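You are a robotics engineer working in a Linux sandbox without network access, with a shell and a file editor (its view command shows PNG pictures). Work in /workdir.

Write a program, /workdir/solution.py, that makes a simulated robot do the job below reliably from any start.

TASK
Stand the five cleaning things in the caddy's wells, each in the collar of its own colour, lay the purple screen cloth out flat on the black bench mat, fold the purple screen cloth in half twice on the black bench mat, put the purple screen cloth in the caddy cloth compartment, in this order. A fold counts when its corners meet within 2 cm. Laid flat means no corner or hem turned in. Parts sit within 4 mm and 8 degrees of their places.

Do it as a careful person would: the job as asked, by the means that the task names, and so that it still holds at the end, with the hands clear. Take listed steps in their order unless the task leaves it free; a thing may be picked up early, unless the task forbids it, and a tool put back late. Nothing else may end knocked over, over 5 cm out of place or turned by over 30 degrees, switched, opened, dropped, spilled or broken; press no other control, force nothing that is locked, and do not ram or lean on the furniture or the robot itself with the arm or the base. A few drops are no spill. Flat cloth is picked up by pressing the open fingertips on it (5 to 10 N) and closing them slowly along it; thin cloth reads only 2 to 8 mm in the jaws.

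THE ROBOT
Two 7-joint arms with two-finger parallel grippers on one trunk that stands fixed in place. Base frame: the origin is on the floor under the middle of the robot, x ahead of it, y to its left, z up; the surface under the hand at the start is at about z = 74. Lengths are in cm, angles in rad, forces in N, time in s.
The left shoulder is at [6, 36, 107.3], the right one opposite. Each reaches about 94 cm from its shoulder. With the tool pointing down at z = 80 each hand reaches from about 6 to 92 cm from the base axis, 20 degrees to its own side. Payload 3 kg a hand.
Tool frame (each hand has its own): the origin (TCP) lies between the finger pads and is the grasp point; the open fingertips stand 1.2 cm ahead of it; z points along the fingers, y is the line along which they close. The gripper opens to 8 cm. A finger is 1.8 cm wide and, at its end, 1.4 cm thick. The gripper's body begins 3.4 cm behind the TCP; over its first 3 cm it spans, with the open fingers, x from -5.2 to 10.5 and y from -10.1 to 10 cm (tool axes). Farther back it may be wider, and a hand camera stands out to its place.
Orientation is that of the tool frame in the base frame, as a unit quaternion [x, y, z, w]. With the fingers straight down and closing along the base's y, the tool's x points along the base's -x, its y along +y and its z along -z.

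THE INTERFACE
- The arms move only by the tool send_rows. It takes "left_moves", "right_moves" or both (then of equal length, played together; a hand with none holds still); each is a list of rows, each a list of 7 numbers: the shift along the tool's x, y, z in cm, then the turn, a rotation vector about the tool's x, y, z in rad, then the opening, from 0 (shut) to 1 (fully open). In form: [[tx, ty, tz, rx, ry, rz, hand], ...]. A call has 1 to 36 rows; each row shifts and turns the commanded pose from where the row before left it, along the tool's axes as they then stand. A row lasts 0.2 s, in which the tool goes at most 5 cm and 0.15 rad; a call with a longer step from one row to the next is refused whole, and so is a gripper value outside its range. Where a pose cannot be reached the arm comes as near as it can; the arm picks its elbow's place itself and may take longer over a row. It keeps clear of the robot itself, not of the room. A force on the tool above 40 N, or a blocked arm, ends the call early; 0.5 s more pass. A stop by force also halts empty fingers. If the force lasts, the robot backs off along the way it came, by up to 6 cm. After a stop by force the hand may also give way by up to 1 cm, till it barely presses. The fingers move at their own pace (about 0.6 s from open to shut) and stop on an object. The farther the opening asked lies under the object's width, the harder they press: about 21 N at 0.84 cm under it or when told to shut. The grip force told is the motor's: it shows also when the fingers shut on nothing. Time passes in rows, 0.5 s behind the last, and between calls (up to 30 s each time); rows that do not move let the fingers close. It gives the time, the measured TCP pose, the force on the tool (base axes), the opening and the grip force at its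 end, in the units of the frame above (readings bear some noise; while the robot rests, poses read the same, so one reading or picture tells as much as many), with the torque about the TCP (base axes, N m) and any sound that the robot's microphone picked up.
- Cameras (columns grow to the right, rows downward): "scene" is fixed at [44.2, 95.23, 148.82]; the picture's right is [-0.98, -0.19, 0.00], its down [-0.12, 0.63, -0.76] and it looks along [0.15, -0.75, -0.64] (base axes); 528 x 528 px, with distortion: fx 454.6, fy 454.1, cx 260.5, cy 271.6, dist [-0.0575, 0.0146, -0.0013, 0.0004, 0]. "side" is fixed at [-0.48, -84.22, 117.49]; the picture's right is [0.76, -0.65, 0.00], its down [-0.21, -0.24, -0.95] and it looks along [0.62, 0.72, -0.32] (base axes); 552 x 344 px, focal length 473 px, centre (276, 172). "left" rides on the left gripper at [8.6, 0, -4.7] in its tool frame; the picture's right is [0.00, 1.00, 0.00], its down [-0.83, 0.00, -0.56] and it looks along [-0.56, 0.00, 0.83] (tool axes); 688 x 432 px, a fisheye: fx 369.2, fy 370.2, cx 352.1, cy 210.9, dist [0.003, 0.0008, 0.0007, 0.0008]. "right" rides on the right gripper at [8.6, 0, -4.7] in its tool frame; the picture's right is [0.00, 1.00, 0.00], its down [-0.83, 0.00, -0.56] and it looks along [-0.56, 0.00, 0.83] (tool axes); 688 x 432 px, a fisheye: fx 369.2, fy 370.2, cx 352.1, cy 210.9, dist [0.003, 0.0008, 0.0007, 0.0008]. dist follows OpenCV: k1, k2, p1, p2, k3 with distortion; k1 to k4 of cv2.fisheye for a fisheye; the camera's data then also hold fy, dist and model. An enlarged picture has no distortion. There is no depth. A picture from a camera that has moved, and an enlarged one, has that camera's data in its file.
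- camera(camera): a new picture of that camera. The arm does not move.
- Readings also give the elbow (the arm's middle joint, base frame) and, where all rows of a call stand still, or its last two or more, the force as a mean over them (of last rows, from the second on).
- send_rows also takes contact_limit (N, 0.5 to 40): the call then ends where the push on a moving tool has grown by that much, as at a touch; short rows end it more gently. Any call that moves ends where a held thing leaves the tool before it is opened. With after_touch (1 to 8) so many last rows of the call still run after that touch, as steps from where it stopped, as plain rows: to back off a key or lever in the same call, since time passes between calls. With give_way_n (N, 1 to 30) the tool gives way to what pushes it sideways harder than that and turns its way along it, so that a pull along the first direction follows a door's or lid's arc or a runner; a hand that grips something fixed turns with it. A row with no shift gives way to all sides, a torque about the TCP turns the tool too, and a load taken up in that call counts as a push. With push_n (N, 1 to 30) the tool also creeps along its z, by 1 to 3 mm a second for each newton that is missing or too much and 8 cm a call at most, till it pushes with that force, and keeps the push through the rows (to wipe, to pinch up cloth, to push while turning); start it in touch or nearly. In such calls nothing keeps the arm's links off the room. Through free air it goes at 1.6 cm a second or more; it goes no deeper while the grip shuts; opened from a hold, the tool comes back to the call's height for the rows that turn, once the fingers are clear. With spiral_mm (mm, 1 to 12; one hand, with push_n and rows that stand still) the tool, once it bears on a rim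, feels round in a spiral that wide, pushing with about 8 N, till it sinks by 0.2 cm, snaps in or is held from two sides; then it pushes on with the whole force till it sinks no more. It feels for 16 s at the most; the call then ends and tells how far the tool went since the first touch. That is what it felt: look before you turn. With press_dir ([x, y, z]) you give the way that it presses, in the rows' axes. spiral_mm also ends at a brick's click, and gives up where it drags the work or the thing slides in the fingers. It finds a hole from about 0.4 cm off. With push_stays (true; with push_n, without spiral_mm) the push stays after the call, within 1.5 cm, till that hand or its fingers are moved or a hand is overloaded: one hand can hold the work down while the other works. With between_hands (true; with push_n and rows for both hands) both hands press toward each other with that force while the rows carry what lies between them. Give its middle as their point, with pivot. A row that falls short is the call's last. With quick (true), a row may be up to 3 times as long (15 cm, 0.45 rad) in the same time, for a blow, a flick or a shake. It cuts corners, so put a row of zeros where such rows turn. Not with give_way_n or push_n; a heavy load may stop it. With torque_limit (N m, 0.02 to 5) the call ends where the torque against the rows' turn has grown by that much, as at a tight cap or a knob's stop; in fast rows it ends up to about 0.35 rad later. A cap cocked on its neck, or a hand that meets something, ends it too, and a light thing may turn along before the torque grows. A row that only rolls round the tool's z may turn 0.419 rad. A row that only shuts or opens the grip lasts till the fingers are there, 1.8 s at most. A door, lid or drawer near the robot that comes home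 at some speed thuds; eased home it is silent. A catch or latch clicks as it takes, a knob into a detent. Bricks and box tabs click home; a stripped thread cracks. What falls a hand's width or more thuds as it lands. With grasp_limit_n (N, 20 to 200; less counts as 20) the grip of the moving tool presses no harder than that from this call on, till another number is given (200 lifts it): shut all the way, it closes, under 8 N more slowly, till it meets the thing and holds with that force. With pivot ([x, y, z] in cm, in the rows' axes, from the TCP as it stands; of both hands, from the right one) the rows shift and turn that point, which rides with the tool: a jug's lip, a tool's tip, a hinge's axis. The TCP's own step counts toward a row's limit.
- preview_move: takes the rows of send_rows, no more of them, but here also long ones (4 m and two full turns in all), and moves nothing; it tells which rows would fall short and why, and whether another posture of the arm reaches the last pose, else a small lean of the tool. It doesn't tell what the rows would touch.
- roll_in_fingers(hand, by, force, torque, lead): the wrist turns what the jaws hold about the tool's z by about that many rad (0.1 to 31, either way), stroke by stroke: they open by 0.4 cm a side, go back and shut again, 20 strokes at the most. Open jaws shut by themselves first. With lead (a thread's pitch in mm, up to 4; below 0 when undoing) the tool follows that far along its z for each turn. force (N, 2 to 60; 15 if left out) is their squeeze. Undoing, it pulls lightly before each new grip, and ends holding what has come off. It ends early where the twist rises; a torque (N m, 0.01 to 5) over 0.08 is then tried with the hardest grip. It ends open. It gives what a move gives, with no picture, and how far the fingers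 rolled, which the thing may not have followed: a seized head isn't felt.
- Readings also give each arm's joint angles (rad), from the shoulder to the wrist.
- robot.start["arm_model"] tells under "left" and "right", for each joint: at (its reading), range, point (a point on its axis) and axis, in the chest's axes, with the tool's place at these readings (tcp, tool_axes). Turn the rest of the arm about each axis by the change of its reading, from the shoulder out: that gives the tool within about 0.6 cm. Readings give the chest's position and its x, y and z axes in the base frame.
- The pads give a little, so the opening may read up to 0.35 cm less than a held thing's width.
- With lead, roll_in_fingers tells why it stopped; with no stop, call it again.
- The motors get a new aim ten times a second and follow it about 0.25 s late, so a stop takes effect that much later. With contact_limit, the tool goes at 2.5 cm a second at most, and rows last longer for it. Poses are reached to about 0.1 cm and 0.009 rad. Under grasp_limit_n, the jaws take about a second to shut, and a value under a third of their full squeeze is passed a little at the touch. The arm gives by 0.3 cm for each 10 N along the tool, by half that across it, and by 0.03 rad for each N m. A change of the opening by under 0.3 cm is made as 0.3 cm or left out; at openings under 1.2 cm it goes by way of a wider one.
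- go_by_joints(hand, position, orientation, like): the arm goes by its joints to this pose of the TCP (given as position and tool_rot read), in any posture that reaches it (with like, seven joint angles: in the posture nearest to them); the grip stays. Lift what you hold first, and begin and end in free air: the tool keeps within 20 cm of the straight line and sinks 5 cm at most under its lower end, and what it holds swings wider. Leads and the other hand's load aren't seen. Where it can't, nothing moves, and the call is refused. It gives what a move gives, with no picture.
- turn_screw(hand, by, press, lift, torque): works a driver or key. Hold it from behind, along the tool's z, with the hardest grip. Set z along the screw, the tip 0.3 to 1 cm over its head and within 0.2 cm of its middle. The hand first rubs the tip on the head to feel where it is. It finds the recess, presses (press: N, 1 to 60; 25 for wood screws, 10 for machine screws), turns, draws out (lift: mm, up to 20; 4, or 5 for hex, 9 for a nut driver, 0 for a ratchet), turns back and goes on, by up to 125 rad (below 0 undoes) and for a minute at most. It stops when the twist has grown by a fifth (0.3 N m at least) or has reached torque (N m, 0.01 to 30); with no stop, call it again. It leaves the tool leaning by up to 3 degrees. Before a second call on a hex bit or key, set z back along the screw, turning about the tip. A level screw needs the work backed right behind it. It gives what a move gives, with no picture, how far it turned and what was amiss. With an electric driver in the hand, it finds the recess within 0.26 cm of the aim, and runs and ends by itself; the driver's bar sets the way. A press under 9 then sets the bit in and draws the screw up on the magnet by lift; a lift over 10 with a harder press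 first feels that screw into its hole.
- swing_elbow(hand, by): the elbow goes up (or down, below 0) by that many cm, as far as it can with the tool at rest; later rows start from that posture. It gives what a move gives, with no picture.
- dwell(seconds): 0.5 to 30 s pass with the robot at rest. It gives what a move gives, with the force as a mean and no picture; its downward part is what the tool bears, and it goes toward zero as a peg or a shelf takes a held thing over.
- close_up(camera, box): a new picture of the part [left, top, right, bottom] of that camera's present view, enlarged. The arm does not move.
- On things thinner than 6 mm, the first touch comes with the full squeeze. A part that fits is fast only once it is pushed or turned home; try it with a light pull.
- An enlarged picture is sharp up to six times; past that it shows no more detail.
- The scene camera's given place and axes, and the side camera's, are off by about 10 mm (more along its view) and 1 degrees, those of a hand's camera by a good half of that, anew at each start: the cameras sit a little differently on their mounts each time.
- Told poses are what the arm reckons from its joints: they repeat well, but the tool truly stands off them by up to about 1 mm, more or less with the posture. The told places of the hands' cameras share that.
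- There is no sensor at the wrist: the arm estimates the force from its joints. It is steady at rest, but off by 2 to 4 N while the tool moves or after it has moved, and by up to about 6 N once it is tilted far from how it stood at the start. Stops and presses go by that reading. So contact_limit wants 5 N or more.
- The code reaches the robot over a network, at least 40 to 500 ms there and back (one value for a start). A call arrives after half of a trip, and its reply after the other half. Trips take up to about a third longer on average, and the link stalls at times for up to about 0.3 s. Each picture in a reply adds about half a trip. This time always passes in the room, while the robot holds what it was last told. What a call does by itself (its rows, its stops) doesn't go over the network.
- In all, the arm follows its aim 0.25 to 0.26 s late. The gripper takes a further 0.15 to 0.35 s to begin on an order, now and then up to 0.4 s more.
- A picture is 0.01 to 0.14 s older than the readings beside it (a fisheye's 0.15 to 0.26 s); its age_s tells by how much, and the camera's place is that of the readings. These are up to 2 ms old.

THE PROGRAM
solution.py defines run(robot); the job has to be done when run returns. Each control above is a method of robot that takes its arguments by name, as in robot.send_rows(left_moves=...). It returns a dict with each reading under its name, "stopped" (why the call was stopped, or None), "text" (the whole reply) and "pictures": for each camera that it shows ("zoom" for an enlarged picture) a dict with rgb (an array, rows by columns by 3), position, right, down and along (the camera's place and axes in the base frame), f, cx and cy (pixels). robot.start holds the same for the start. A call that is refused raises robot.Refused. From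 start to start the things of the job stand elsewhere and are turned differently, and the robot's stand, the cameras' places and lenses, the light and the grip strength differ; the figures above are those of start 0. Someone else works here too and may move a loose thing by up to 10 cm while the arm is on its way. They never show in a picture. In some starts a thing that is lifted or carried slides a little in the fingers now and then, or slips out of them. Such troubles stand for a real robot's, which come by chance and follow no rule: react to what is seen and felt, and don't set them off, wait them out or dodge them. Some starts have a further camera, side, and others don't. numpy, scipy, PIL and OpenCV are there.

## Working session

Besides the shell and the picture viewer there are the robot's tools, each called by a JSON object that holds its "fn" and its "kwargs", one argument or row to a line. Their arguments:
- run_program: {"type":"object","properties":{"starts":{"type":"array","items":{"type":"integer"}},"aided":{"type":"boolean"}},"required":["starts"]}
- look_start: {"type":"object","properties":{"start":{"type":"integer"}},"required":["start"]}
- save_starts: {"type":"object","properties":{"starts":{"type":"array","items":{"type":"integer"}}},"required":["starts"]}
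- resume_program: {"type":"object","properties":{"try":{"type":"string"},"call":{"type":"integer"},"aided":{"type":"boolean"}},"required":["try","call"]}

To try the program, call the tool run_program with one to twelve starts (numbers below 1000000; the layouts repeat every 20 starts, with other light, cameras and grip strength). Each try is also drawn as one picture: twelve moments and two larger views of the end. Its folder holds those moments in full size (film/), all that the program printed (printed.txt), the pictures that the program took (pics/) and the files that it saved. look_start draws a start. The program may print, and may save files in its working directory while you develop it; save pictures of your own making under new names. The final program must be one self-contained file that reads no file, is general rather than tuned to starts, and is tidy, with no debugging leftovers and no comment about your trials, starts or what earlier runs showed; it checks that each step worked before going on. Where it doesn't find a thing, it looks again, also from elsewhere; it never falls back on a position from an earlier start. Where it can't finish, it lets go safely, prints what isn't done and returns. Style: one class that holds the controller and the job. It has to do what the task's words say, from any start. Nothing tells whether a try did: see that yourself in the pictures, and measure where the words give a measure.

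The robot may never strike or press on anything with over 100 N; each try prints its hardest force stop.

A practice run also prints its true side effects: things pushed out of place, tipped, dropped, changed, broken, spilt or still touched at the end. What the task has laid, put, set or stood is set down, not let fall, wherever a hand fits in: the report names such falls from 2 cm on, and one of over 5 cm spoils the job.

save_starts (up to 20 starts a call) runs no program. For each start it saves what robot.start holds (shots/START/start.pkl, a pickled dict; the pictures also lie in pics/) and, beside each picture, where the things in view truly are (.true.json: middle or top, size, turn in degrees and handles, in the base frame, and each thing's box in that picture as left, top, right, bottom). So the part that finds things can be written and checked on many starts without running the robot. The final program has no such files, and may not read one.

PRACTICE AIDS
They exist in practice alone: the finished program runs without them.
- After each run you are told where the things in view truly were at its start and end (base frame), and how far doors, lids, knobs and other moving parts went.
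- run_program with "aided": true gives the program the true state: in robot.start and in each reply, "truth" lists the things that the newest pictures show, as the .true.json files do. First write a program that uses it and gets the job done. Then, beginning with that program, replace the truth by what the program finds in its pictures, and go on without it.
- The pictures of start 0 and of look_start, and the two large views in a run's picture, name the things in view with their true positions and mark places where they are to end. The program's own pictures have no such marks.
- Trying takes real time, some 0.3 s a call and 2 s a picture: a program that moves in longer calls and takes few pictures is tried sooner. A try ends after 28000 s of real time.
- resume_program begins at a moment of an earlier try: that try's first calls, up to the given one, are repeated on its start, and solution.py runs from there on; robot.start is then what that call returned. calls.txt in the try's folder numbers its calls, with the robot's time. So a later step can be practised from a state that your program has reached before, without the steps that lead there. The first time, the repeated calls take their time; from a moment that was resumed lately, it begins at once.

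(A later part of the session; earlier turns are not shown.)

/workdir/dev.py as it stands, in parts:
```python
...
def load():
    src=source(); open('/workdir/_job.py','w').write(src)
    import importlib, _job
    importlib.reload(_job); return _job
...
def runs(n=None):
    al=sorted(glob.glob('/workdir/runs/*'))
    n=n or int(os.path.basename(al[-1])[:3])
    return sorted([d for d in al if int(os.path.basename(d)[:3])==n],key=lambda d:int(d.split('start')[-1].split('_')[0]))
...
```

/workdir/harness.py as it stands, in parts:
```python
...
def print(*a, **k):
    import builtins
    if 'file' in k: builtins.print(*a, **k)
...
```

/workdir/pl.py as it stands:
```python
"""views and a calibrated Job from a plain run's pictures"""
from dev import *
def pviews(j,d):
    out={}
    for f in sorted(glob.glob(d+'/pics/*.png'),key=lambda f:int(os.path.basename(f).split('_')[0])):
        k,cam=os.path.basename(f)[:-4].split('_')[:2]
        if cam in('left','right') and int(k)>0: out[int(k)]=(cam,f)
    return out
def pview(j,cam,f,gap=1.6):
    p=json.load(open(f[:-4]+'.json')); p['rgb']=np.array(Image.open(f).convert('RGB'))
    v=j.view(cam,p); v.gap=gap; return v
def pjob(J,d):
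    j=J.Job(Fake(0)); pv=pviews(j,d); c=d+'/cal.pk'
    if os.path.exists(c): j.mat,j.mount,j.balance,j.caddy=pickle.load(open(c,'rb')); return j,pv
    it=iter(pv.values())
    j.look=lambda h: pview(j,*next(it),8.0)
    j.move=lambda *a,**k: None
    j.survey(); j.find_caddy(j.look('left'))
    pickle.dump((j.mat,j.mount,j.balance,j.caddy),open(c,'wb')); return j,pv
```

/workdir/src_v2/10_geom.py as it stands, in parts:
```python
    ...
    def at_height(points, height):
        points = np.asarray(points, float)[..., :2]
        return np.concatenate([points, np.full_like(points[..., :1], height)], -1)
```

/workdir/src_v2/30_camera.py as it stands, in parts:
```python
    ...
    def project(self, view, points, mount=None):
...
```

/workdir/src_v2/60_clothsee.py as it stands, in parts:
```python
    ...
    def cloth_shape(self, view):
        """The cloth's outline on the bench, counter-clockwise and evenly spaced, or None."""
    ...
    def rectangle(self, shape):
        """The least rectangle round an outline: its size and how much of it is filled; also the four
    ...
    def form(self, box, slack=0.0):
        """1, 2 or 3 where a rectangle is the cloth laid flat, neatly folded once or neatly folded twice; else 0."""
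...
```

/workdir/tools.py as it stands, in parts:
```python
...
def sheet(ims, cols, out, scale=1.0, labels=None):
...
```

{"fn": "run_program", "kwargs": {
  "starts": [1020,1021,1022,1024,1027,1029,1030,1032,1033,1034,1036,1039]
}}

```text
start 1020: the program ran to its end; ended at 1209 s after 535 calls; force stops 0; side effects: none; picture: runs/068_start1020/film.png
truly, at the start (base frame, cm): blue screen spray middle [46.2, -47.1, 79.5], turned -112.0 degrees; red screen brush middle [45.6, 38.8, 78.5], turned -114.0 degrees; green polish jar middle [47.3, 32.2, 76.9], turned 23.0 degrees; yellow swab tube middle [47.9, -37.4, 78.0], turned 66.0 degrees; orange dust blower middle [80.0, -42.7, 79.2], turned -68.0 degrees; purple screen cloth middle [64.8, -40.8, 76.1], its own corners [[56.8, -34.7, 76.5], [64.1, -39.6, 74.1], [70.8, -41.8, 74.1], [63.9, -32.5, 74.1]], 19% lying open; black bench mat top [66.5, -4.0, 74.0], turned -90.0 degrees; caddy cloth compartment top [62.6, 38.5, 74.5], turned 90.0 degrees; screen care caddy middle [65.2, 38.5, 75.5], turned -90.0 degrees
truly, at the end (base frame, cm): blue screen spray middle [75.1, 45.9, 80.0], turned -112.0 degrees; red screen brush middle [75.1, 42.1, 79.0], turned -114.0 degrees; green polish jar middle [75.1, 38.3, 77.4], turned -52.0 degrees; yellow swab tube middle [75.1, 34.2, 78.5], turned 126.0 degrees; orange dust blower middle [75.2, 30.7, 79.7], turned -67.0 degrees; purple screen cloth middle [62.3, 39.0, 74.8], its own corners [[69.6, 31.5, 74.9], [69.1, 31.3, 75.4], [69.1, 32.1, 76.3], [69.2, 31.5, 74.6]], 26% lying open; black bench mat top [66.5, -4.0, 74.0], turned -90.0 degrees; caddy cloth compartment top [62.6, 38.5, 74.5], turned 90.0 degrees; grey replacement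 remote middle [53.7, 60.5, 74.9], turned 2.0 degrees; screen care caddy middle [65.2, 38.5, 75.5], turned -90.0 degrees
Trying again, as the cloth's corner could not be pinched.
Trying again, as no neighbouring corner lay free.

start 1021: the program ran to its end; ended at 786 s after 331 calls; force stops 0; side effects: none; picture: runs/068_start1021/film.png
truly, at the start (base frame, cm): blue screen spray middle [52.9, -37.1, 79.5], turned 47.0 degrees; red screen brush middle [52.3, 38.4, 78.5], turned -95.0 degrees; green polish jar middle [54.9, 53.0, 76.9], turned -134.0 degrees; yellow swab tube middle [50.2, -42.6, 78.0], turned 51.0 degrees; orange dust blower middle [78.0, -52.9, 79.2], turned 18.0 degrees; purple screen cloth middle [65.9, -50.5, 76.0], its own corners [[61.2, -40.0, 76.0], [65.8, -48.4, 74.1], [73.6, -52.0, 74.1], [67.4, -43.0, 74.5]], 21% lying open; black bench mat top [71.5, -4.0, 74.0], turned -90.0 degrees; caddy cloth compartment top [67.6, 38.5, 74.5], turned 90.0 degrees; screen care caddy middle [70.2, 38.5, 75.5], turned -90.0 degrees
truly, at the end (base frame, cm): blue screen spray middle [80.1, 45.9, 80.0], turned 48.0 degrees; red screen brush middle [80.2, 42.2, 79.0], turned -94.0 degrees; green polish jar middle [80.1, 38.2, 77.4], turned -134.0 degrees; yellow swab tube middle [80.2, 34.2, 78.5], turned 7.0 degrees; orange dust blower middle [80.1, 30.6, 79.7], turned 26.0 degrees; purple screen cloth middle [68.0, 38.5, 74.8], its own corners [[75.5, 31.1, 75.3], [74.9, 31.2, 74.6], [75.6, 31.1, 74.8], [75.2, 31.1, 74.9]], 25% lying open; black bench mat top [71.5, -4.0, 74.0], turned -90.0 degrees; caddy cloth compartment top [67.6, 38.5, 74.5], turned 90.0 degrees; grey replacement remote middle [58.7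, 60.5, 74.9], turned 2.0 degrees; screen care caddy middle [70.2, 38.5, 75.5], turned -90.0 degrees
truly, parts that move: brown carton right bottom flap turns from 90 (shut) to 0 (open) degrees: -0 at the start, -0 to -0 on the way, -0 at the end; brown carton right wall turns from 90 (shut) to 0 (open) degrees: 2 at the start, 2 to 2 on the way, 2 at the end; brown carton back bottom flap turns from 90 (shut) to 0 (open) degrees: 0 at the start, 0 to 0 on the way, 0 at the end; brown carton back wall turns from 90 (shut) to 0 (open) degrees: 178 at the start, 178 to 178 on the way, 178 at the end; brown carton back top flap turns from 90 (shut) to 0 (open) degrees: 0 at the start, 0 to 0 on the way, 0 at the end

start 1022: the program ran to its end; ended at 651 s after 300 calls; force stops 0; side effects: none; picture: runs/068_start1022/film.png
truly, at the start (base frame, cm): blue screen spray middle [50.7, -37.6, 79.5], turned -101.0 degrees; red screen brush middle [47.1, 37.7, 78.5], turned -71.0 degrees; green polish jar middle [51.1, 57.5, 76.9], turned -166.0 degrees; yellow swab tube middle [52.6, -44.4, 78.0], turned 46.0 degrees; orange dust blower middle [86.7, -31.6, 79.2], turned -87.0 degrees; purple screen cloth middle [60.8, -35.6, 76.1], its own corners [[55.7, -24.7, 75.7], [60.4, -33.3, 74.1], [66.3, -41.8, 74.1], [66.5, -28.1, 74.2]], 23% lying open; black bench mat top [66.4, 1.0, 74.0], turned -90.0 degrees; caddy cloth compartment top [62.6, 43.5, 74.5], turned 90.0 degrees; screen care caddy middle [65.2, 43.5, 75.5], turned -90.0 degrees
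truly, at the end (base frame, cm): blue screen spray middle [75.1, 51.0, 80.0], turned -101.0 degrees; red screen brush middle [75.1, 47.1, 79.0], turned -72.0 degrees; green polish jar middle [75.1, 43.3, 77.4], turned -150.0 degrees; yellow swab tube middle [75.1, 39.2, 78.5], turned -44.0 degrees; orange dust blower middle [75.1, 35.7, 79.7], turned -87.0 degrees; purple screen cloth middle [62.3, 43.6, 74.8], its own corners [[69.7, 36.4, 76.1], [68.9, 36.4, 74.6], [69.5, 36.1, 74.6], [69.3, 36.7, 75.7]], 25% lying open; black bench mat top [66.4, 1.0, 74.0], turned -90.0 degrees; caddy cloth compartment top [62.6, 43.5, 74.5], turned 90.0 degrees; screen care caddy middle [65.2, 43.5, 75.5], turned -90.0 degrees; grey replacement remote middle [53.7, 65.5, 74.9], turned 2.0 degrees
truly, parts that move: brown carton right bottom flap turns from 90 (shut) to 0 (open) degrees: -0 at the start, -0 to -0 on the way, -0 at the end; brown carton right wall turns from 90 (shut) to 0 (open) degrees: 2 at the start, 2 to 2 on the way, 2 at the end; brown carton back bottom flap turns from 90 (shut) to 0 (open) degrees: 0 at the start, 0 to 0 on the way, 0 at the end; brown carton back wall turns from 90 (shut) to 0 (open) degrees: 178 at the start, 178 to 178 on the way, 178 at the end; brown carton back top flap turns from 90 (shut) to 0 (open) degrees: 0 at the start, 0 to 0 on the way, 0 at the end

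start 1024: the program ran to its end; ended at 862 s after 396 calls; force stops 0; side effects: none; picture: runs/068_start1024/film.png
truly, at the start (base frame, cm): blue screen spray middle [47.2, -37.8, 79.5], turned 33.0 degrees; red screen brush middle [49.3, 45.6, 78.5], turned -85.0 degrees; green polish jar middle [47.4, 37.2, 76.9], turned -100.0 degrees; yellow swab tube middle [44.9, -48.3, 78.0], turned 116.0 degrees; orange dust blower middle [91.5, -34.7, 79.2], turned 56.0 degrees; purple screen cloth middle [66.6, -43.5, 76.2], its own corners [[62.6, -32.7, 76.5], [68.1, -41.2, 74.1], [72.1, -45.5, 74.2], [63.6, -36.0, 78.2]], 18% lying open; black bench mat top [66.4, 1.0, 74.0], turned -90.0 degrees; caddy cloth compartment top [62.6, 43.5, 74.5], turned 90.0 degrees; screen care caddy middle [65.2, 43.5, 75.5], turned -90.0 degrees; caddy leaflet middle [89.6, 53.2, 87.3], turned -90.0 degrees
truly, at the end (base frame, cm): blue screen spray middle [75.2, 50.9, 80.0], turned 33.0 degrees; red screen brush middle [75.2, 47.0, 79.0], turned -86.0 degrees; green polish jar middle [75.1, 43.3, 77.4], turned -146.0 degrees; yellow swab tube middle [75.2, 39.2, 78.5], turned 85.0 degrees; orange dust blower middle [75.2, 35.7, 79.7], turned 55.0 degrees; purple screen cloth middle [62.7, 43.9, 74.8], its own corners [[70.0, 36.7, 74.6], [69.9, 36.4, 74.6], [70.3, 36.3, 74.7], [69.8, 36.7, 74.8]], 27% lying open; black bench mat top [66.4, 1.0, 74.0], turned -90.0 degrees; caddy cloth compartment top [62.6, 43.5, 74.5], turned 90.0 degrees; screen care caddy middle [65.2, 43.5, 75.5], turned -90.0 degrees; grey replacement remote middle [53.7, 65.5, 74.9], turned 2.0 degrees
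Trying again, as the opposite corner did not lie free.

start 1027: the program ran to its end; ended at 657 s after 312 calls; force stops 0; side effects: none; picture: runs/068_start1027/film.png
truly, at the start (base frame, cm): blue screen spray middle [49.1, -35.5, 79.5], turned 11.0 degrees; red screen brush middle [47.2, 45.0, 78.5], turned -73.0 degrees; green polish jar middle [45.9, 50.3, 76.9], turned 178.0 degrees; yellow swab tube middle [73.3, -47.1, 78.0], turned -119.0 degrees; orange dust blower middle [85.0, -34.5, 79.2], turned -141.0 degrees; purple screen cloth middle [60.2, -44.7, 76.0], its own corners [[55.2, -34.9, 76.9], [61.2, -42.7, 74.1], [67.1, -46.8, 74.1], [60.3, -38.4, 76.3]], 19% lying open; black bench mat top [66.4, 1.0, 74.0], turned -90.0 degrees; caddy cloth compartment top [62.6, 43.5, 74.5], turned 90.0 degrees; screen care caddy middle [65.2, 43.5, 75.5], turned -90.0 degrees
truly, at the end (base frame, cm): blue screen spray middle [75.1, 51.0, 80.0], turned 10.0 degrees; red screen brush middle [75.1, 47.1, 79.0], turned -73.0 degrees; green polish jar middle [75.2, 43.2, 77.4], turned -118.0 degrees; yellow swab tube middle [75.1, 39.2, 78.5], turned -119.0 degrees; orange dust blower middle [75.2, 35.7, 79.7], turned -141.0 degrees; purple screen cloth middle [62.4, 44.0, 74.8], its own corners [[69.8, 36.4, 75.0], [68.8, 36.7, 74.6], [69.7, 36.3, 74.7], [69.7, 36.5, 74.8]], 26% lying open; black bench mat top [66.4, 1.0, 74.0], turned -90.0 degrees; caddy cloth compartment top [62.6, 43.5, 74.5], turned 90.0 degrees; screen care caddy middle [65.2, 43.5, 75.5], turned -90.0 degrees; grey replacement remote middle [53.7, 65.5, 74.9], turned 2.0 degrees
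truly, parts that move: brown carton right bottom flap turns from 90 (shut) to 0 (open) degrees: -0 at the start, -0 to -0 on the way, -0 at the end; brown carton right wall turns from 90 (shut) to 0 (open) degrees: 2 at the start, 2 to 2 on the way, 2 at the end

start 1029: the program ran to its end; ended at 623 s after 304 calls; force stops 0; side effects: none; picture: runs/068_start1029/film.png
truly, at the start (base frame, cm): blue screen spray middle [36.8, -44.6, 79.5], turned 125.0 degrees; red screen brush middle [36.2, 27.3, 78.5], turned -118.0 degrees; green polish jar middle [36.4, 42.0, 76.9], turned 132.0 degrees; yellow swab tube middle [37.6, -54.9, 78.0], turned 137.0 degrees; orange dust blower middle [70.1, -44.0, 79.2], turned 25.0 degrees; purple screen cloth middle [54.7, -46.3, 76.6], its own corners [[47.7, -37.8, 75.5], [53.1, -46.2, 74.1], [62.5, -48.8, 74.2], [48.9, -40.1, 77.5]], 16% lying open; black bench mat top [56.5, -9.0, 74.0], turned -90.0 degrees; caddy cloth compartment top [52.6, 33.5, 74.5], turned 90.0 degrees; screen care caddy middle [55.2, 33.5, 75.5], turned -90.0 degrees
truly, at the end (base frame, cm): blue screen spray middle [65.1, 40.9, 80.0], turned 50.0 degrees; red screen brush middle [65.1, 37.2, 79.0], turned 167.0 degrees; green polish jar middle [65.1, 33.3, 77.4], turned -153.0 degrees; yellow swab tube middle [65.2, 29.3, 78.5], turned 94.0 degrees; orange dust blower middle [65.2, 25.8, 79.7], turned 28.0 degrees; purple screen cloth middle [52.7, 33.6, 74.8], its own corners [[60.4, 26.3, 74.9], [59.5, 26.5, 74.6], [60.0, 26.2, 74.8], [60.3, 26.2, 74.9]], 26% lying open; black bench mat top [56.5, -9.0, 74.0], turned -90.0 degrees; caddy cloth compartment top [52.6, 33.5, 74.5], turned 90.0 degrees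; grey replacement remote middle [43.7, 55.5, 74.9], turned 2.0 degrees; screen care caddy middle [55.2, 33.5, 75.5], turned -90.0 degrees; red tape gun middle [51.0, 66.1, 76.9], turned 0.0 degrees; caddy leaflet middle [79.7, 38.1, 87.3], turned -91.0 degrees
truly, parts that move: brown carton right bottom flap turns from 90 (shut) to 0 (open) degrees: -0 at the start, -0 to -0 on the way, -0 at the end; brown carton right wall turns from 90 (shut) to 0 (open) degrees: 2 at the start, 2 to 2 on the way, 2 at the end

start 1030: the program ran to its end; ended at 721 s after 323 calls; force stops 0; side effects: none; picture: runs/068_start1030/film.png
truly, at the start (base frame, cm): blue screen spray middle [56.6, -24.3, 79.5], turned -117.0 degrees; red screen brush middle [52.0, 57.4, 78.5], turned -97.0 degrees; green polish jar middle [49.4, 46.8, 76.9], turned 10.0 degrees; yellow swab tube middle [58.4, -37.7, 78.0], turned 145.0 degrees; orange dust blower middle [80.7, -26.3, 79.2], turned -57.0 degrees; purple screen cloth middle [68.5, -34.3, 75.7], its own corners [[63.3, -23.6, 75.9], [67.3, -31.1, 74.1], [77.2, -40.3, 74.1], [71.5, -26.5, 74.2]], 25% lying open; black bench mat top [71.4, 11.0, 74.0], turned -90.0 degrees; caddy cloth compartment top [67.6, 53.5, 74.5], turned 90.0 degrees; screen care caddy middle [70.2, 53.5, 75.5], turned -90.0 degrees
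truly, at the end (base frame, cm): blue screen spray middle [80.1, 60.9, 80.0], turned -116.0 degrees; red screen brush middle [80.1, 57.1, 79.0], turned -97.0 degrees; green polish jar middle [80.1, 53.3, 77.4], turned -20.0 degrees; yellow swab tube middle [80.1, 49.1, 78.5], turned 145.0 degrees; orange dust blower middle [80.1, 45.7, 79.7], turned -56.0 degrees; purple screen cloth middle [67.6, 54.1, 74.8], its own corners [[75.2, 46.5, 74.9], [73.9, 46.7, 74.6], [74.6, 46.3, 74.6], [74.9, 46.6, 74.8]], 26% lying open; black bench mat top [71.4, 11.0, 74.0], turned -90.0 degrees; caddy cloth compartment top [67.6, 53.5, 74.5], turned 90.0 degrees; green signal board middle [63.2, -64.0, 76.3], turned 0.0 degrees; screen care caddy middle [70.2, 53.5, 75.5], turned -90.0 degrees
Trying again, as no neighbouring corner lay free.

start 1032: the program ran to its end; ended at 667 s after 320 calls; force stops 0; side effects: none; picture: runs/068_start1032/film.png
truly, at the start (base frame, cm): blue screen spray middle [50.5, -32.2, 79.5], turned -37.0 degrees; red screen brush middle [52.2, 50.2, 78.5], turned -118.0 degrees; green polish jar middle [52.7, 41.5, 76.9], turned -129.0 degrees; yellow swab tube middle [53.7, -40.4, 78.0], turned -47.0 degrees; orange dust blower middle [83.8, -28.1, 79.2], turned -92.0 degrees; purple screen cloth middle [65.6, -31.4, 76.0], its own corners [[56.4, -25.0, 76.9], [63.9, -29.8, 74.1], [72.9, -32.9, 74.9], [62.2, -26.1, 76.9]], 24% lying open; black bench mat top [71.4, 6.0, 74.0], turned -90.0 degrees; caddy cloth compartment top [67.6, 48.5, 74.5], turned 90.0 degrees; screen care caddy middle [70.2, 48.5, 75.5], turned -90.0 degrees
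truly, at the end (base frame, cm): blue screen spray middle [80.0, 55.9, 80.0], turned -37.0 degrees; red screen brush middle [80.0, 52.2, 79.0], turned -118.0 degrees; green polish jar middle [80.0, 48.2, 77.4], turned 171.0 degrees; yellow swab tube middle [80.0, 44.2, 78.5], turned -114.0 degrees; orange dust blower middle [80.0, 40.7, 79.7], turned -93.0 degrees; purple screen cloth middle [67.4, 48.3, 74.8], its own corners [[75.0, 41.0, 75.0], [74.0, 41.1, 74.6], [74.7, 40.8, 74.8], [75.1, 40.7, 75.0]], 25% lying open; black bench mat top [71.4, 6.0, 74.0], turned -90.0 degrees; caddy cloth compartment top [67.5, 48.5, 74.5], turned 90.0 degrees; screen care caddy middle [70.1, 48.5, 75.5], turned -90.0 degrees; green signal board middle [63.2, -69.0, 76.3], turned 0.0 degrees; grey replacement remote middle [58.7, 70.5, 74.9], turned 2.0 degrees

start 1033: the program ran to its end; ended at 1131 s after 498 calls; force stops 0; side effects: none; picture: runs/068_start1033/film.png
truly, at the start (base frame, cm): blue screen spray middle [52.1, -57.9, 79.5], turned 126.0 degrees; red screen brush middle [46.4, 24.9, 78.5], turned -71.0 degrees; green polish jar middle [45.4, 39.9, 76.9], turned -111.0 degrees; yellow swab tube middle [47.2, -51.8, 78.0], turned -130.0 degrees; orange dust blower middle [88.8, -42.6, 79.2], turned 137.0 degrees; purple screen cloth middle [68.0, -51.6, 75.6], its own corners [[60.5, -41.7, 76.2], [65.9, -48.8, 74.1], [73.8, -53.1, 74.1], [68.6, -43.6, 74.1]], 26% lying open; black bench mat top [66.4, -9.0, 74.0], turned -90.0 degrees; caddy cloth compartment top [62.6, 33.5, 74.5], turned 90.0 degrees; screen care caddy middle [65.2, 33.5, 75.5], turned -90.0 degrees
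truly, at the end (base frame, cm): blue screen spray middle [75.3, 40.9, 80.0], turned 122.0 degrees; red screen brush middle [75.2, 37.0, 79.0], turned -71.0 degrees; green polish jar middle [75.1, 33.3, 77.4], turned -112.0 degrees; yellow swab tube middle [75.1, 29.2, 78.5], turned -99.0 degrees; orange dust blower middle [75.2, 25.6, 79.7], turned 137.0 degrees; purple screen cloth middle [62.7, 33.6, 74.8], its own corners [[69.7, 26.2, 74.7], [70.2, 26.0, 74.8], [70.0, 26.3, 75.2], [69.6, 26.1, 74.7]], 26% lying open; black bench mat top [66.4, -9.0, 74.0], turned -90.0 degrees; caddy cloth compartment top [62.6, 33.5, 74.5], turned 90.0 degrees; grey replacement remote middle [53.7, 55.5, 74.9], turned 2.0 degrees; screen care caddy middle [65.2, 33.5, 75.5], turned -90.0 degrees; red tape gun middle [61.1, 66.0, 76.9], turned 0.0 degrees
truly, parts that move: brown carton right bottom flap turns from 90 (shut) to 0 (open) degrees: -0 at the start, -0 to -0 on the way, -0 at the end
Trying again, as the opposite corner did not lie free.
Trying again, as the opposite corner did not lie free.
Trying again, as the cloth's corner was not where it had been seen.

start 1034: the program ran to its end; ended at 966 s after 417 calls; force stops 0; side effects: none; picture: runs/068_start1034/film.png
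truly, at the start (base frame, cm): blue screen spray middle [44.0, -36.5, 79.5], turned 14.0 degrees; red screen brush middle [44.8, 45.5, 78.5], turned -96.0 degrees; green polish jar middle [47.2, 34.6, 76.9], turned 151.0 degrees; yellow swab tube middle [51.2, -46.9, 78.0], turned -176.0 degrees; orange dust blower middle [93.2, -43.1, 79.2], turned 143.0 degrees; purple screen cloth middle [63.8, -41.0, 76.2], its own corners [[57.5, -31.9, 76.2], [63.8, -38.7, 74.1], [71.2, -40.7, 74.2], [61.8, -36.6, 76.4]], 18% lying open; black bench mat top [66.4, 1.0, 74.0], turned -90.0 degrees; caddy cloth compartment top [62.6, 43.5, 74.5], turned 90.0 degrees; screen care caddy middle [65.2, 43.5, 75.5], turned -90.0 degrees
truly, at the end (base frame, cm): blue screen spray middle [75.1, 50.9, 80.0], turned 13.0 degrees; red screen brush middle [75.2, 47.2, 79.0], turned -96.0 degrees; green polish jar middle [75.1, 43.3, 77.4], turned 91.0 degrees; yellow swab tube middle [75.1, 39.3, 78.5], turned 154.0 degrees; orange dust blower middle [75.2, 35.7, 79.7], turned 144.0 degrees; purple screen cloth middle [62.6, 43.1, 74.8], its own corners [[69.6, 35.5, 74.6], [69.6, 35.6, 74.7], [69.8, 35.2, 74.8], [69.4, 35.9, 74.9]], 26% lying open; black bench mat top [66.4, 1.0, 74.0], turned -90.0 degrees; caddy cloth compartment top [62.6, 43.5, 74.5], turned 90.0 degrees; screen care caddy middle [65.2, 43.5, 75.5], turned -90.0 degrees; grey replacement remote middle [53.7, 65.5, 74.9], turned 2.0 degrees

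start 1036: the program ran to its end; ended at 637 s after 316 calls; force stops 0; side effects: none; picture: runs/068_start1036/film.png
truly, at the start (base frame, cm): blue screen spray middle [49.0, -44.2, 79.5], turned 11.0 degrees; red screen brush middle [47.2, 42.1, 78.5], turned -93.0 degrees; green polish jar middle [47.5, 56.6, 76.9], turned 54.0 degrees; yellow swab tube middle [50.1, -31.9, 78.0], turned 110.0 degrees; orange dust blower middle [83.3, -42.2, 79.2], turned 60.0 degrees; purple screen cloth middle [61.5, -43.7, 75.9], its own corners [[55.4, -34.0, 76.0], [62.1, -41.3, 74.1], [70.2, -45.8, 74.1], [59.0, -36.4, 78.3]], 22% lying open; black bench mat top [66.4, 1.0, 74.0], turned -90.0 degrees; caddy cloth compartment top [62.6, 43.5, 74.5], turned 90.0 degrees; screen care caddy middle [65.2, 43.5, 75.5], turned -90.0 degrees
truly, at the end (base frame, cm): blue screen spray middle [75.1, 50.9, 80.0], turned 7.0 degrees; red screen brush middle [75.1, 47.2, 79.0], turned -94.0 degrees; green polish jar middle [75.2, 43.3, 77.4], turned 54.0 degrees; yellow swab tube middle [75.2, 39.2, 78.5], turned 115.0 degrees; orange dust blower middle [75.2, 35.7, 79.7], turned 62.0 degrees; purple screen cloth middle [62.8, 43.3, 74.8], its own corners [[70.4, 36.0, 75.0], [69.5, 36.1, 74.6], [70.3, 35.8, 74.8], [70.4, 35.9, 74.9]], 26% lying open; black bench mat top [66.4, 1.0, 74.0], turned -90.0 degrees; caddy cloth compartment top [62.6, 43.5, 74.5], turned 90.0 degrees; screen care caddy middle [65.2, 43.5, 75.5], turned -90.0 degrees; grey replacement remote middle [53.7, 65.5, 74.9], turned 2.0 degrees
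truly, parts that move: brown carton right bottom flap turns from 90 (shut) to 0 (open) degrees: -0 at the start, -0 to -0 on the way, -0 at the end; brown carton right wall turns from 90 (shut) to 0 (open) degrees: 2 at the start, 2 to 2 on the way, 2 at the end; brown carton back bottom flap turns from 90 (shut) to 0 (open) degrees: 0 at the start, 0 to 0 on the way, 0 at the end; brown carton back wall turns from 90 (shut) to 0 (open) degrees: 178 at the start, 178 to 178 on the way, 178 at the end

start 1039: the program ran to its end; ended at 808 s after 337 calls; force stops 0; side effects: none; picture: runs/068_start1039/film.png
truly, at the start (base frame, cm): blue screen spray middle [50.8, -35.7, 79.5], turned 96.0 degrees; red screen brush middle [52.4, 51.0, 78.5], turned -96.0 degrees; green polish jar middle [52.4, 39.7, 76.9], turned 94.0 degrees; yellow swab tube middle [55.8, -31.6, 78.0], turned -172.0 degrees; orange dust blower middle [79.1, -29.4, 79.2], turned 10.0 degrees; purple screen cloth middle [70.5, -37.7, 75.8], its own corners [[68.2, -26.2, 77.4], [70.5, -35.1, 74.1], [76.0, -45.3, 74.1], [75.6, -30.0, 74.5]], 24% lying open; black bench mat top [71.4, 6.0, 74.0], turned -90.0 degrees; caddy cloth compartment top [67.6, 48.5, 74.5], turned 90.0 degrees; screen care caddy middle [70.2, 48.5, 75.5], turned -90.0 degrees
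truly, at the end (base frame, cm): blue screen spray middle [80.2, 56.0, 80.0], turned 97.0 degrees; red screen brush middle [80.1, 52.1, 79.0], turned -96.0 degrees; green polish jar middle [80.1, 48.3, 77.4], turned 49.0 degrees; yellow swab tube middle [80.1, 44.2, 78.5], turned -81.0 degrees; orange dust blower middle [80.2, 40.6, 79.7], turned 9.0 degrees; purple screen cloth middle [67.5, 48.5, 74.8], its own corners [[74.3, 41.0, 74.8], [74.7, 40.9, 74.7], [74.5, 41.0, 74.6], [74.3, 40.6, 74.9]], 25% lying open; black bench mat top [71.4, 6.0, 74.0], turned -90.0 degrees; caddy cloth compartment top [67.6, 48.5, 74.5], turned 90.0 degrees; screen care caddy middle [70.2, 48.5, 75.5], turned -90.0 degrees; green signal board middle [63.2, -69.0, 76.3], turned 0.0 degrees; grey replacement remote middle [58.7, 70.5, 74.9], turned 2.0 degrees
```

View /workdir/runs/068_start1020/film.png

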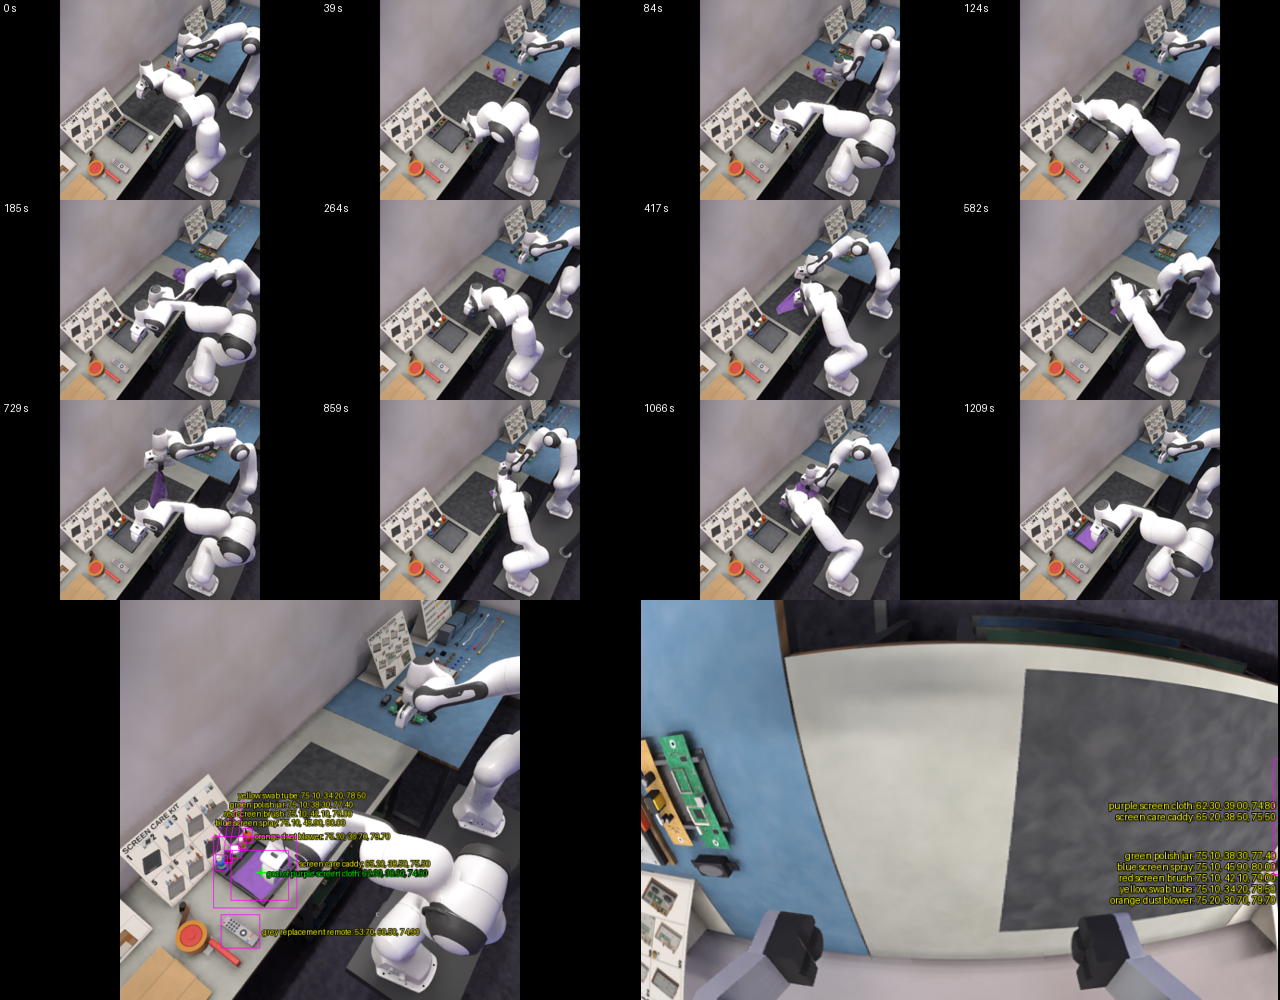

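```bash
cd /workdir && cp solution.py good_v2.py && cat seq.py pf3.py harness.py
```

```text
import sys,re,dev
n=int(sys.argv[1])
for d in dev.runs(n):
    out=[]
    L=open(d+'/log.txt').read().split('\n')
    k=next((i for i,l in enumerate(L) if 'STOCK_CADDY' in l),-1)
    for l in L[k+1:]:
        m=re.match(r'\[(\d+) t(\d+)\]\s+(.*)',l)
        if not m: continue
        c,t,x=m.groups()
        if x.startswith('trailing'):
            g=re.search(r'\] (\d+) ([\d.]+) dist ([\d.]+) err (\S+)',x); out.append(f"{float(g[3]):.0f}/{g[4]}")
        elif x.startswith('BOX'):
            g=re.search(r'open (\S+)',x); dd=re.search(r' d \[(.*?)\]',x); 
            out.append(f"\n  {c}:B{x[4]}({g and g[1]})" + (f"d{dd[1].split(', ')[-1] if x[4]=='3' else dd[1].split(', ')[1]}" if dd and x[4] in '23' else ''))
        elif x.startswith('stretch'): out.append('s'+x.split()[1][:4])
        elif x.startswith('TROUBLE'): out.append('!'+'_'.join(x.split()[-3:]))
        elif x.startswith('pinch F'): out.append('pf')
        elif x.startswith('STOP'): out.append('STOP40' if '40 N' in x else 'LOST' if 'left the tool' in x else 'BLOCK')
        elif x.endswith('done'): out.append(x.split()[0].lower())
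        elif x.startswith(('DONE','END')): out.append(x+t)
    print(d.split('_')[-1],' '.join(out[:int(sys.argv[2]) if len(sys.argv)>2 else 999]).replace('\n  ','| '))
from dev import *
import re
J=load()
for n in map(int,sys.argv[1].split(',')):
  for d in runs(n):
    st=d.split('start')[-1]
    fs={int(re.match(r'v(\d+)',os.path.basename(f)).group(1)):f for f in glob.glob(d+'/v[0-9]*.pkl')}
    LL=open(d+'/log.txt').read().split('\n'); want=False; out=[]
    for l in LL:
        if 'FOLD_AGAIN done' in l or 'STOW done' in l: want=l.split()[2]
        if want and 'BOX' in l:
            c0=int(l[1:].split()[0]); v=loadview(fs[max(c for c in fs if c<=c0)])
            j=J.Job(Fake(0)); j.mount,j.mat,j.balance,j.caddy=v.mount,v.mat,v.balance,v.caddy
            b=j.rectangle(j.cloth_shape(v)); mm=re.search(r'd \[.*, ([\d.]+)\]',l)
            out.append(f'{want[:4]} {mm[1]}->{j.shown(b,0)}'); want=False
    print(st,*out)

# ---- dev harness
import pickle, time, sys
class Dev(Job):
    def __init__(s, robot):
        s.logf = open('log.txt', 'w'); s.k = 0; s.calls = 0
        robot.start.setdefault('arm_model', pickle.load(open('/workdir/shots/0/start.pkl', 'rb'))['arm_model'])
        super().__init__(robot)
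    def restore(s, path):
        d = pickle.load(open('/workdir/runs/' + path + '.pkl', 'rb'))
        s.mount, s.mat, s.balance, s.caddy = d['mount'], d['mat'], d['balance'], d['caddy']
        for h in HANDS:
            if s.width(h) < 0.6: s.opening[h] = 0.0
    def log(s, *a):
        a = [np.round(x, 2).tolist() if isinstance(x, np.ndarray) and x.dtype != object else round(float(x), 2) if isinstance(x, (float, np.floating)) else x for x in a]
        print(f"[{s.calls} t{s.state['time']:.0f}]", *a, file=s.logf, flush=True)
    def call(s, name, **kw):
        s.calls += 1
        if s.state['time'] > getattr(s, 'cap', 1250): raise KeyError('time cap')
        r = super().call(name, **kw)
        if r.get('stopped') and 'as much as was asked' not in r['stopped']: s.log('STOP', r['stopped'][:130])
        odd = [l[:160] for l in r['text'].split('\n') if 'short' in l]
        if odd and name != 'preview_move': s.log('NOTE', odd)
        return r
    def look(s, camera, name=None):
        return s.keep(super().look(camera), camera, name)
    def zoom(s, camera, box, name):
        return s.keep(s.view(camera, s.call('close_up', camera=camera, box=box)['pictures']['zoom']), camera, name)
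    def snap(s, name, centre=None, half=26, camera='scene'):
        if not hasattr(s, 'fixed'): s.fixed = {}
        if camera not in s.fixed: s.fixed[camera] = Job.look(s, camera)
        v = s.fixed[camera]; c = s.spot(21, 0, 78.0) if centre is None else np.array(centre, float)
        u = s.project(v, c); r = half * v.focal[0] / np.linalg.norm(c - v.origin)
        H, W = v.rgb.shape[:2]
        s.zoom(camera, [int(max(0, u[0] - r)), int(max(0, u[1] - r * .63)), int(min(W, u[0] + r)), int(min(H, u[1] + r * .63))], name)
    def keep(s, v, camera, name):
        d = dict(vars(v)); d['state'] = {k: x for k, x in s.state.items() if k not in ('pictures', 'text', 'arm_model')}
        d['mount'] = {h: m.copy() for h, m in s.mount.items()}; d['mat'] = s.mat; d['balance'] = s.balance; d['caddy'] = s.caddy
        rgb = d.pop('rgb'); d['png'] = cv2.imencode('.png', rgb)[1]
        d['call'] = s.calls
        pickle.dump(d, open((name or f'v{s.calls:03d}_{camera}') + '.pkl', 'wb'))
        return v
    def truth(s, key):
        for t in s.state.get('truth', []):
            if key in t['name']: return t
    def cl(s, tag=''):
        t = s.truth('purple')
        if t: s.log('   cloth', tag, t['own_corners'], t.get('lies_open'), t.get('top_z')); return np.array(t['own_corners'])
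    def st(s, tag=''):
        s.log(tag, *[x for h in HANDS for x in (h[0], s.position(h), s.width(h), s.force(h))])
    def pose_truth(s, name):
        t = s.truth(name)
        return t and (t['centre'], t['tilt'])
    def pick(s, hand, name, stance):
        f = s.seen[name].foot; up = s.seen[name].standing
        r = super().pick(hand, name, stance)
        s.log('PICK', hand, name[:3], 'up' if up else 'LYING', np.round(stance), f, '->', r and 'ok', 'w', s.width(hand), '' if r else s.pose_truth(name))
        return r
    def check_grip(s, hand, held, view):
        f0 = held.foot.copy(); r = super().check_grip(hand, held, view)
        ax = s.orientation(hand); foot = s.position(hand) + ax @ held.foot; axis = ax @ held.axis
        t = s.truth(held.name); c = foot + axis * THINGS[held.name].shape[-1][0] / 2
        if not r or np.linalg.norm(held.foot - f0) > 0.4 or (t and np.linalg.norm(c - t['centre']) > 0.25):
            s.log('  grip', r, 'moved', held.foot - f0, 'axis', axis, 'centre', c, 'w', s.width(hand), s.pose_truth(held.name))
        return r
    def fit_caddy(s, view, *a):
        c = s.caddy; r = super().fit_caddy(view, *a)
        if not r or (not a and np.linalg.norm(s.well(THINGS['green polish jar']) - s.well(THINGS['green polish jar'], c)) > 0.2): s.log('  caddy', r, s.caddy)
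        return r
    def lower(s, hand, held, level, step):
        r = super().lower(hand, held, level, step)
        if r > level + 0.75: s.log('  lower', level, 'reached', r, s.force(hand))
        return r
    def carry(s, hand, held, route, stance):
        r = super().carry(hand, held, route, stance)
        if not r: s.log('  CARRY LOST', held.name, s.position(hand), s.width(hand))
        return r
    def insert(s, held):
        r = super().insert(held); s.log('INSERT', held.name[:3], r); return r
    def seated(s, view, thing):
        r = super().seated(view, thing)
        if not r: s.log('NOT SEATED', thing.hue)
        return r
    def search(s, name, near):
        if name not in s.seen: s.log('SEARCH', name[:3])
        return super().search(name, near)
    def shape_log(s, tag, sh):
        s.log(tag, 'area', round(sh.area), [(np.round(c.tip, 1).tolist(), round(c.angle), round(float(c.flaw), 1)) for c in sh.corners if c.flaw < 3.5]); s.cl()
def tb():
    import traceback
    return ' | '.join(l.strip() for l in traceback.format_exc().split('\n')[-8:] if '~' not in l and '^' not in l)[-420:]
def traced(name, after=None):
    def f(s, *a, **k):
        r = getattr(Job, name)(s, *a, **k)
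        if after: after(s, r, *a)
        return r
    setattr(Dev, name, f)

def corner_error(s, tip):
    t = s.truth('purple')
    return t and round(float(np.linalg.norm(np.array(t['own_corners'])[:, :2] - tip, axis=1).min()), 1)
def brief(s):
    t = s.truth('purple')
    if not t: return ''
    c = np.array(t['own_corners']); d = np.linalg.norm(c[:, None] - c, axis=2)
    return f"open {t.get('lies_open')} top {t.get('top_z')} d {np.round(np.sort(d[np.triu_indices(4, 1)]), 1).tolist()} z {c[:, 2].max()}"
def _has(s, *hands):
    r = Job.has_cloth(s, *hands)
    import inspect
    if inspect.stack()[1].function == 'nip' and (not r or inspect.stack()[3].function != 'take'):
        s.log('pinch ok' if r else 'pinch FAILED', *[x for h in hands for x in (h[0], s.width(h), s.state[h + '_gripper_force'])])
    return r
Dev.has_cloth = _has
traced('trailing', lambda s, r, sh, d: s.log('  trailing', np.round(r.tip, 1).tolist(), round(r.angle), round(float(r.flaw), 1), 'dist', round(float(np.linalg.norm(r.tip - s.position('right')[:2])), 1), 'err', corner_error(s, r.tip)))
traced('stretch', lambda s, r, *a: s.log('  stretch', r, s.width('left'), s.width('right')))
def lowest(s):
    t = s.truth('purple')
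    return t and np.round(np.sort(s.position('right')[2] - np.array(t['own_corners'])[:, 2])).astype(int).tolist()
def layered(s, tag, origin=None):
    # corners [outer-bottom, inner-bottom, inner-top, outer-top] as (along line, ahead, z), relative to the inner-bottom one
    t = s.truth('purple')
    if t and getattr(s, 'order', None) is not None:
        c = np.array(t['own_corners'])[s.order]
        s.log('  LAY4', tag, ' '.join('(%.1f %.1f %.1f)' % tuple(p) for p in c[[0, 2, 3]] - c[1]), 'max %.1f' % cdist(c, c).max())
def _fold_again(s, box):
    t = s.truth('purple'); s.order = None
    if t:
        c = np.array(t['own_corners']); k = np.argsort(c[:, 1]); r, l = k[:2], k[2:]
        s.order = [*r[np.argsort(-c[r, 2])], *l[np.argsort(c[l, 2])]]; layered(s, 'strip')
    Job.fold_again(s, box); s.log('FOLD_AGAIN done')
def _withdraw(s):
    if s.apart() < 20: layered(s, 'held'); s.log('   widths', s.width('left'), s.width('right'), s.state['left_gripper_force'], s.state['right_gripper_force'])
    Job.withdraw(s)
Dev.withdraw = _withdraw
def _box(s, r, sh):
    if sh is getattr(s, 'lastshape', None): return
    s.lastshape = sh
    s.log('BOX', s.form(r), 'at', np.round(r.middle, 1), 'size', np.round(r.size, 1), 'fill', r.filled, 'gaps', np.round(r.gaps.ravel(), 1), '|', brief(s))
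    if r.size.max() < 19: layered(s, 'box')
traced('rectangle', _box)
for _n in ('toss', 'hold_across', 'hold_along', 'smooth', 'take_hem', 'lay', 'draw_back', 'fold_once', 'fold_again', 'stow', 'stock_caddy'):
    traced(_n, lambda s, r, *a, _n=_n: s.log(_n.upper(), 'done'))
Dev.fold_again = _fold_again
def _check(s, condition, trouble):
    if not condition: s.log('TROUBLE', trouble)
    Job.check(condition, trouble)
Dev.check = _check
def print(*a, **k):
    import builtins
    if 'file' in k: builtins.print(*a, **k)
def runno():
    import os
    return int(os.path.basename(os.getcwd())[:3])
def startno():
    import os
    return int(os.getcwd().split('start')[-1].split('_')[0])

traced('hem_depth', lambda s, r, view, hem, inward: (s.log('  HEM', float(r), 'heel', float(((s.position('right') + s.orientation('right') @ HEEL)[:2] - hem) @ inward)), layered(s, 'push')))
traced('push_back', lambda s, r, *a: s.log('  PUSH_BACK', r))
traced('stand_on_lower_layer', lambda s, r, *a: layered(s, 'rocked'))
traced('neat', lambda s, r, box, *a: s.log('  neat', r, s.waviness(box, -box.inward)))
for _n in ('turn', 'set_down'):
    traced(_n, lambda s, r, hand, held, _n=_n: s.log(_n.upper(), held.name[:3], s.stance(hand), s.width(hand), s.pose_truth(held.name)))
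traced('give_up', lambda s, r, t: s.log('GAVE UP', t))
traced('roll_free', lambda s, r, hand, name, middle, *a: (Job.look(s, 'scene'), s.log('ROLL', name[:3], 'from', middle, s.pose_truth(name))))
traced('best_corner', lambda s, r, sh: s.log('  best', r and (np.round(r.tip, 1).tolist(), round(float(r.flaw), 1), round(float(s.roughness(sh.view, r)), 2), 'err', corner_error(s, r.tip)), len(sh.corners)))
```

```bash
cd /workdir && cat > stages.py <<'EOF'
"""last accepted flat / strip / packet / stowed views of plain runs, cropped from above"""
from pl import *
from tools import sheet
J=load(); n=int(sys.argv[1]); only=sys.argv[2:]
ims=[];labs=[]
for d in runs(n):
    st=d.split('start')[-1]
    if only and st not in only: continue
    j,pv=pjob(J,d); found={}; want=4; line=[]
    for k in sorted(pv,reverse=True):
        cam,f=pv[k]
        v=pview(j,cam,f)
        if v.origin[2]<100: continue
        sh=j.cloth_shape(v)
        if not sh or sh.sure.mean()<0.99: continue
        b=j.rectangle(sh)
        s=4 if b.middle[1]>j.mat[1]+30 else j.form(b,0.8)
        if s==want and abs(v.origin[2]-108)<1.5 or s==want==1:
            found[s]=(k,v,b); want-=1
            if not want: break
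    for s in (1,2,3,4):
        if s not in found: ims.append(np.zeros((300,300,3),np.uint8)); labs.append('none'); continue
        k,v,b=found[s]; h=19 if s<3 else 11
        g=np.stack(np.meshgrid(np.linspace(h,-h,300),np.linspace(h,-h,300),indexing='ij'),-1)+b.middle
        u=j.project(v,j.at_height(g,74.1)).astype(np.float32).reshape(300,300,2)
        im=cv2.remap(v.rgb,u[...,0],u[...,1],cv2.INTER_CUBIC)
        ims.append(np.clip(im*1.35,0,255).astype(np.uint8)); labs.append(f'{st} {s} #{k}')
        line.append(f'{s}: size {np.round(b.size,1)} gaps {np.round(b.gaps,1)}')
    print(st,*line[:3],sep=' | ')
sheet(ims,8,'v/a.png',0.78,labs)
EOF
python3 stages.py 68
```

```text
1020 | 1: size [33.  31.8] gaps [0.7 0.6 0.8 0. ] | 2: size [16.5 32. ] gaps [0.6 0.5 0.4 0.3] | 3: size [16.7 16.4] gaps [0.3 0.5 0.4 0.4]
1021 | 1: size [32.5 31.8] gaps [0.3 0.4 0.1 0.2] | 2: size [16.2 32.2] gaps [0.3 0.4 0.3 0.2] | 3: size [16.6 16.2] gaps [0.1 0.3 1.3 0.4]
1022 | 1: size [32.4 31.9] gaps [0.3 0.7 0.8 0.3] | 2: size [16.4 32.2] gaps [0.2 0.5 0.4 0.2] | 3: size [16.6 16.4] gaps [0.2 0.6 1.4 0.3]
1024 | 1: size [32.7 32. ] gaps [0.7 0.4 0.  0.2] | 2: size [16.7 32.2] gaps [0.3 0.3 0.3 0.4] | 3: size [16.8 16.5] gaps [0.4 0.4 0.2 0.4]
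1027 | 1: size [32.4 32. ] gaps [0.4 0.8 0.6 0.2] | 2: size [16.4 32.1] gaps [0.5 0.4 0.3 0.3] | 3: size [17.  16.4] gaps [0.4 0.4 1.4 0.2]
1029 | 1: size [32.6 32.2] gaps [0.2 0.8 0.3 0.3] | 2: size [16.5 32.4] gaps [0.4 0.7 0.2 0.4] | 3: size [16.8 16.5] gaps [0.2 0.4 1.2 0.4]
1030 | 1: size [32.  31.9] gaps [0.2 0.7 0.6 0.3] | 2: size [16.3 32.2] gaps [0.4 0.5 0.4 0.3] | 3: size [16.9 16.7] gaps [0.6 0.5 1.3 0.3]
1032 | 1: size [32.7 32.3] gaps [0.3 0.8 0.3 0.1] | 2: size [16.5 32.3] gaps [0.3 0.5 0.3 0.3] | 3: size [16.6 16.6] gaps [0.3 0.1 1.2 0.4]
1033 | 1: size [32.5 31.9] gaps [0.4 0.2 0.1 0.5] | 2: size [16.5 32.2] gaps [0.5 0.4 0.2 0.3] | 3: size [16.6 16.4] gaps [0.3 0.4 0.9 0.5]
1034 | 1: size [32.4 32.2] gaps [0.6 0.2 0.3 0.7] | 2: size [16.5 32.4] gaps [0.3 0.4 0.2 0.3] | 3: size [16.6 16.2] gaps [0.1 0.4 1.4 0.4]
1036 | 1: size [32.8 31.9] gaps [0.3 0.6 0.4 0.1] | 2: size [16.4 32.2] gaps [0.5 0.5 0.3 0.3] | 3: size [16.7 16.6] gaps [0.3 0.4 1.6 0.5]
1039 | 1: size [32.4 32. ] gaps [0.3 0.3 0.3 0.6] | 2: size [16.4 32.2] gaps [0.4 0.3 0.2 0.2] | 3: size [16.4 16.8] gaps [0.1 0.5 1.8 0.3]
```

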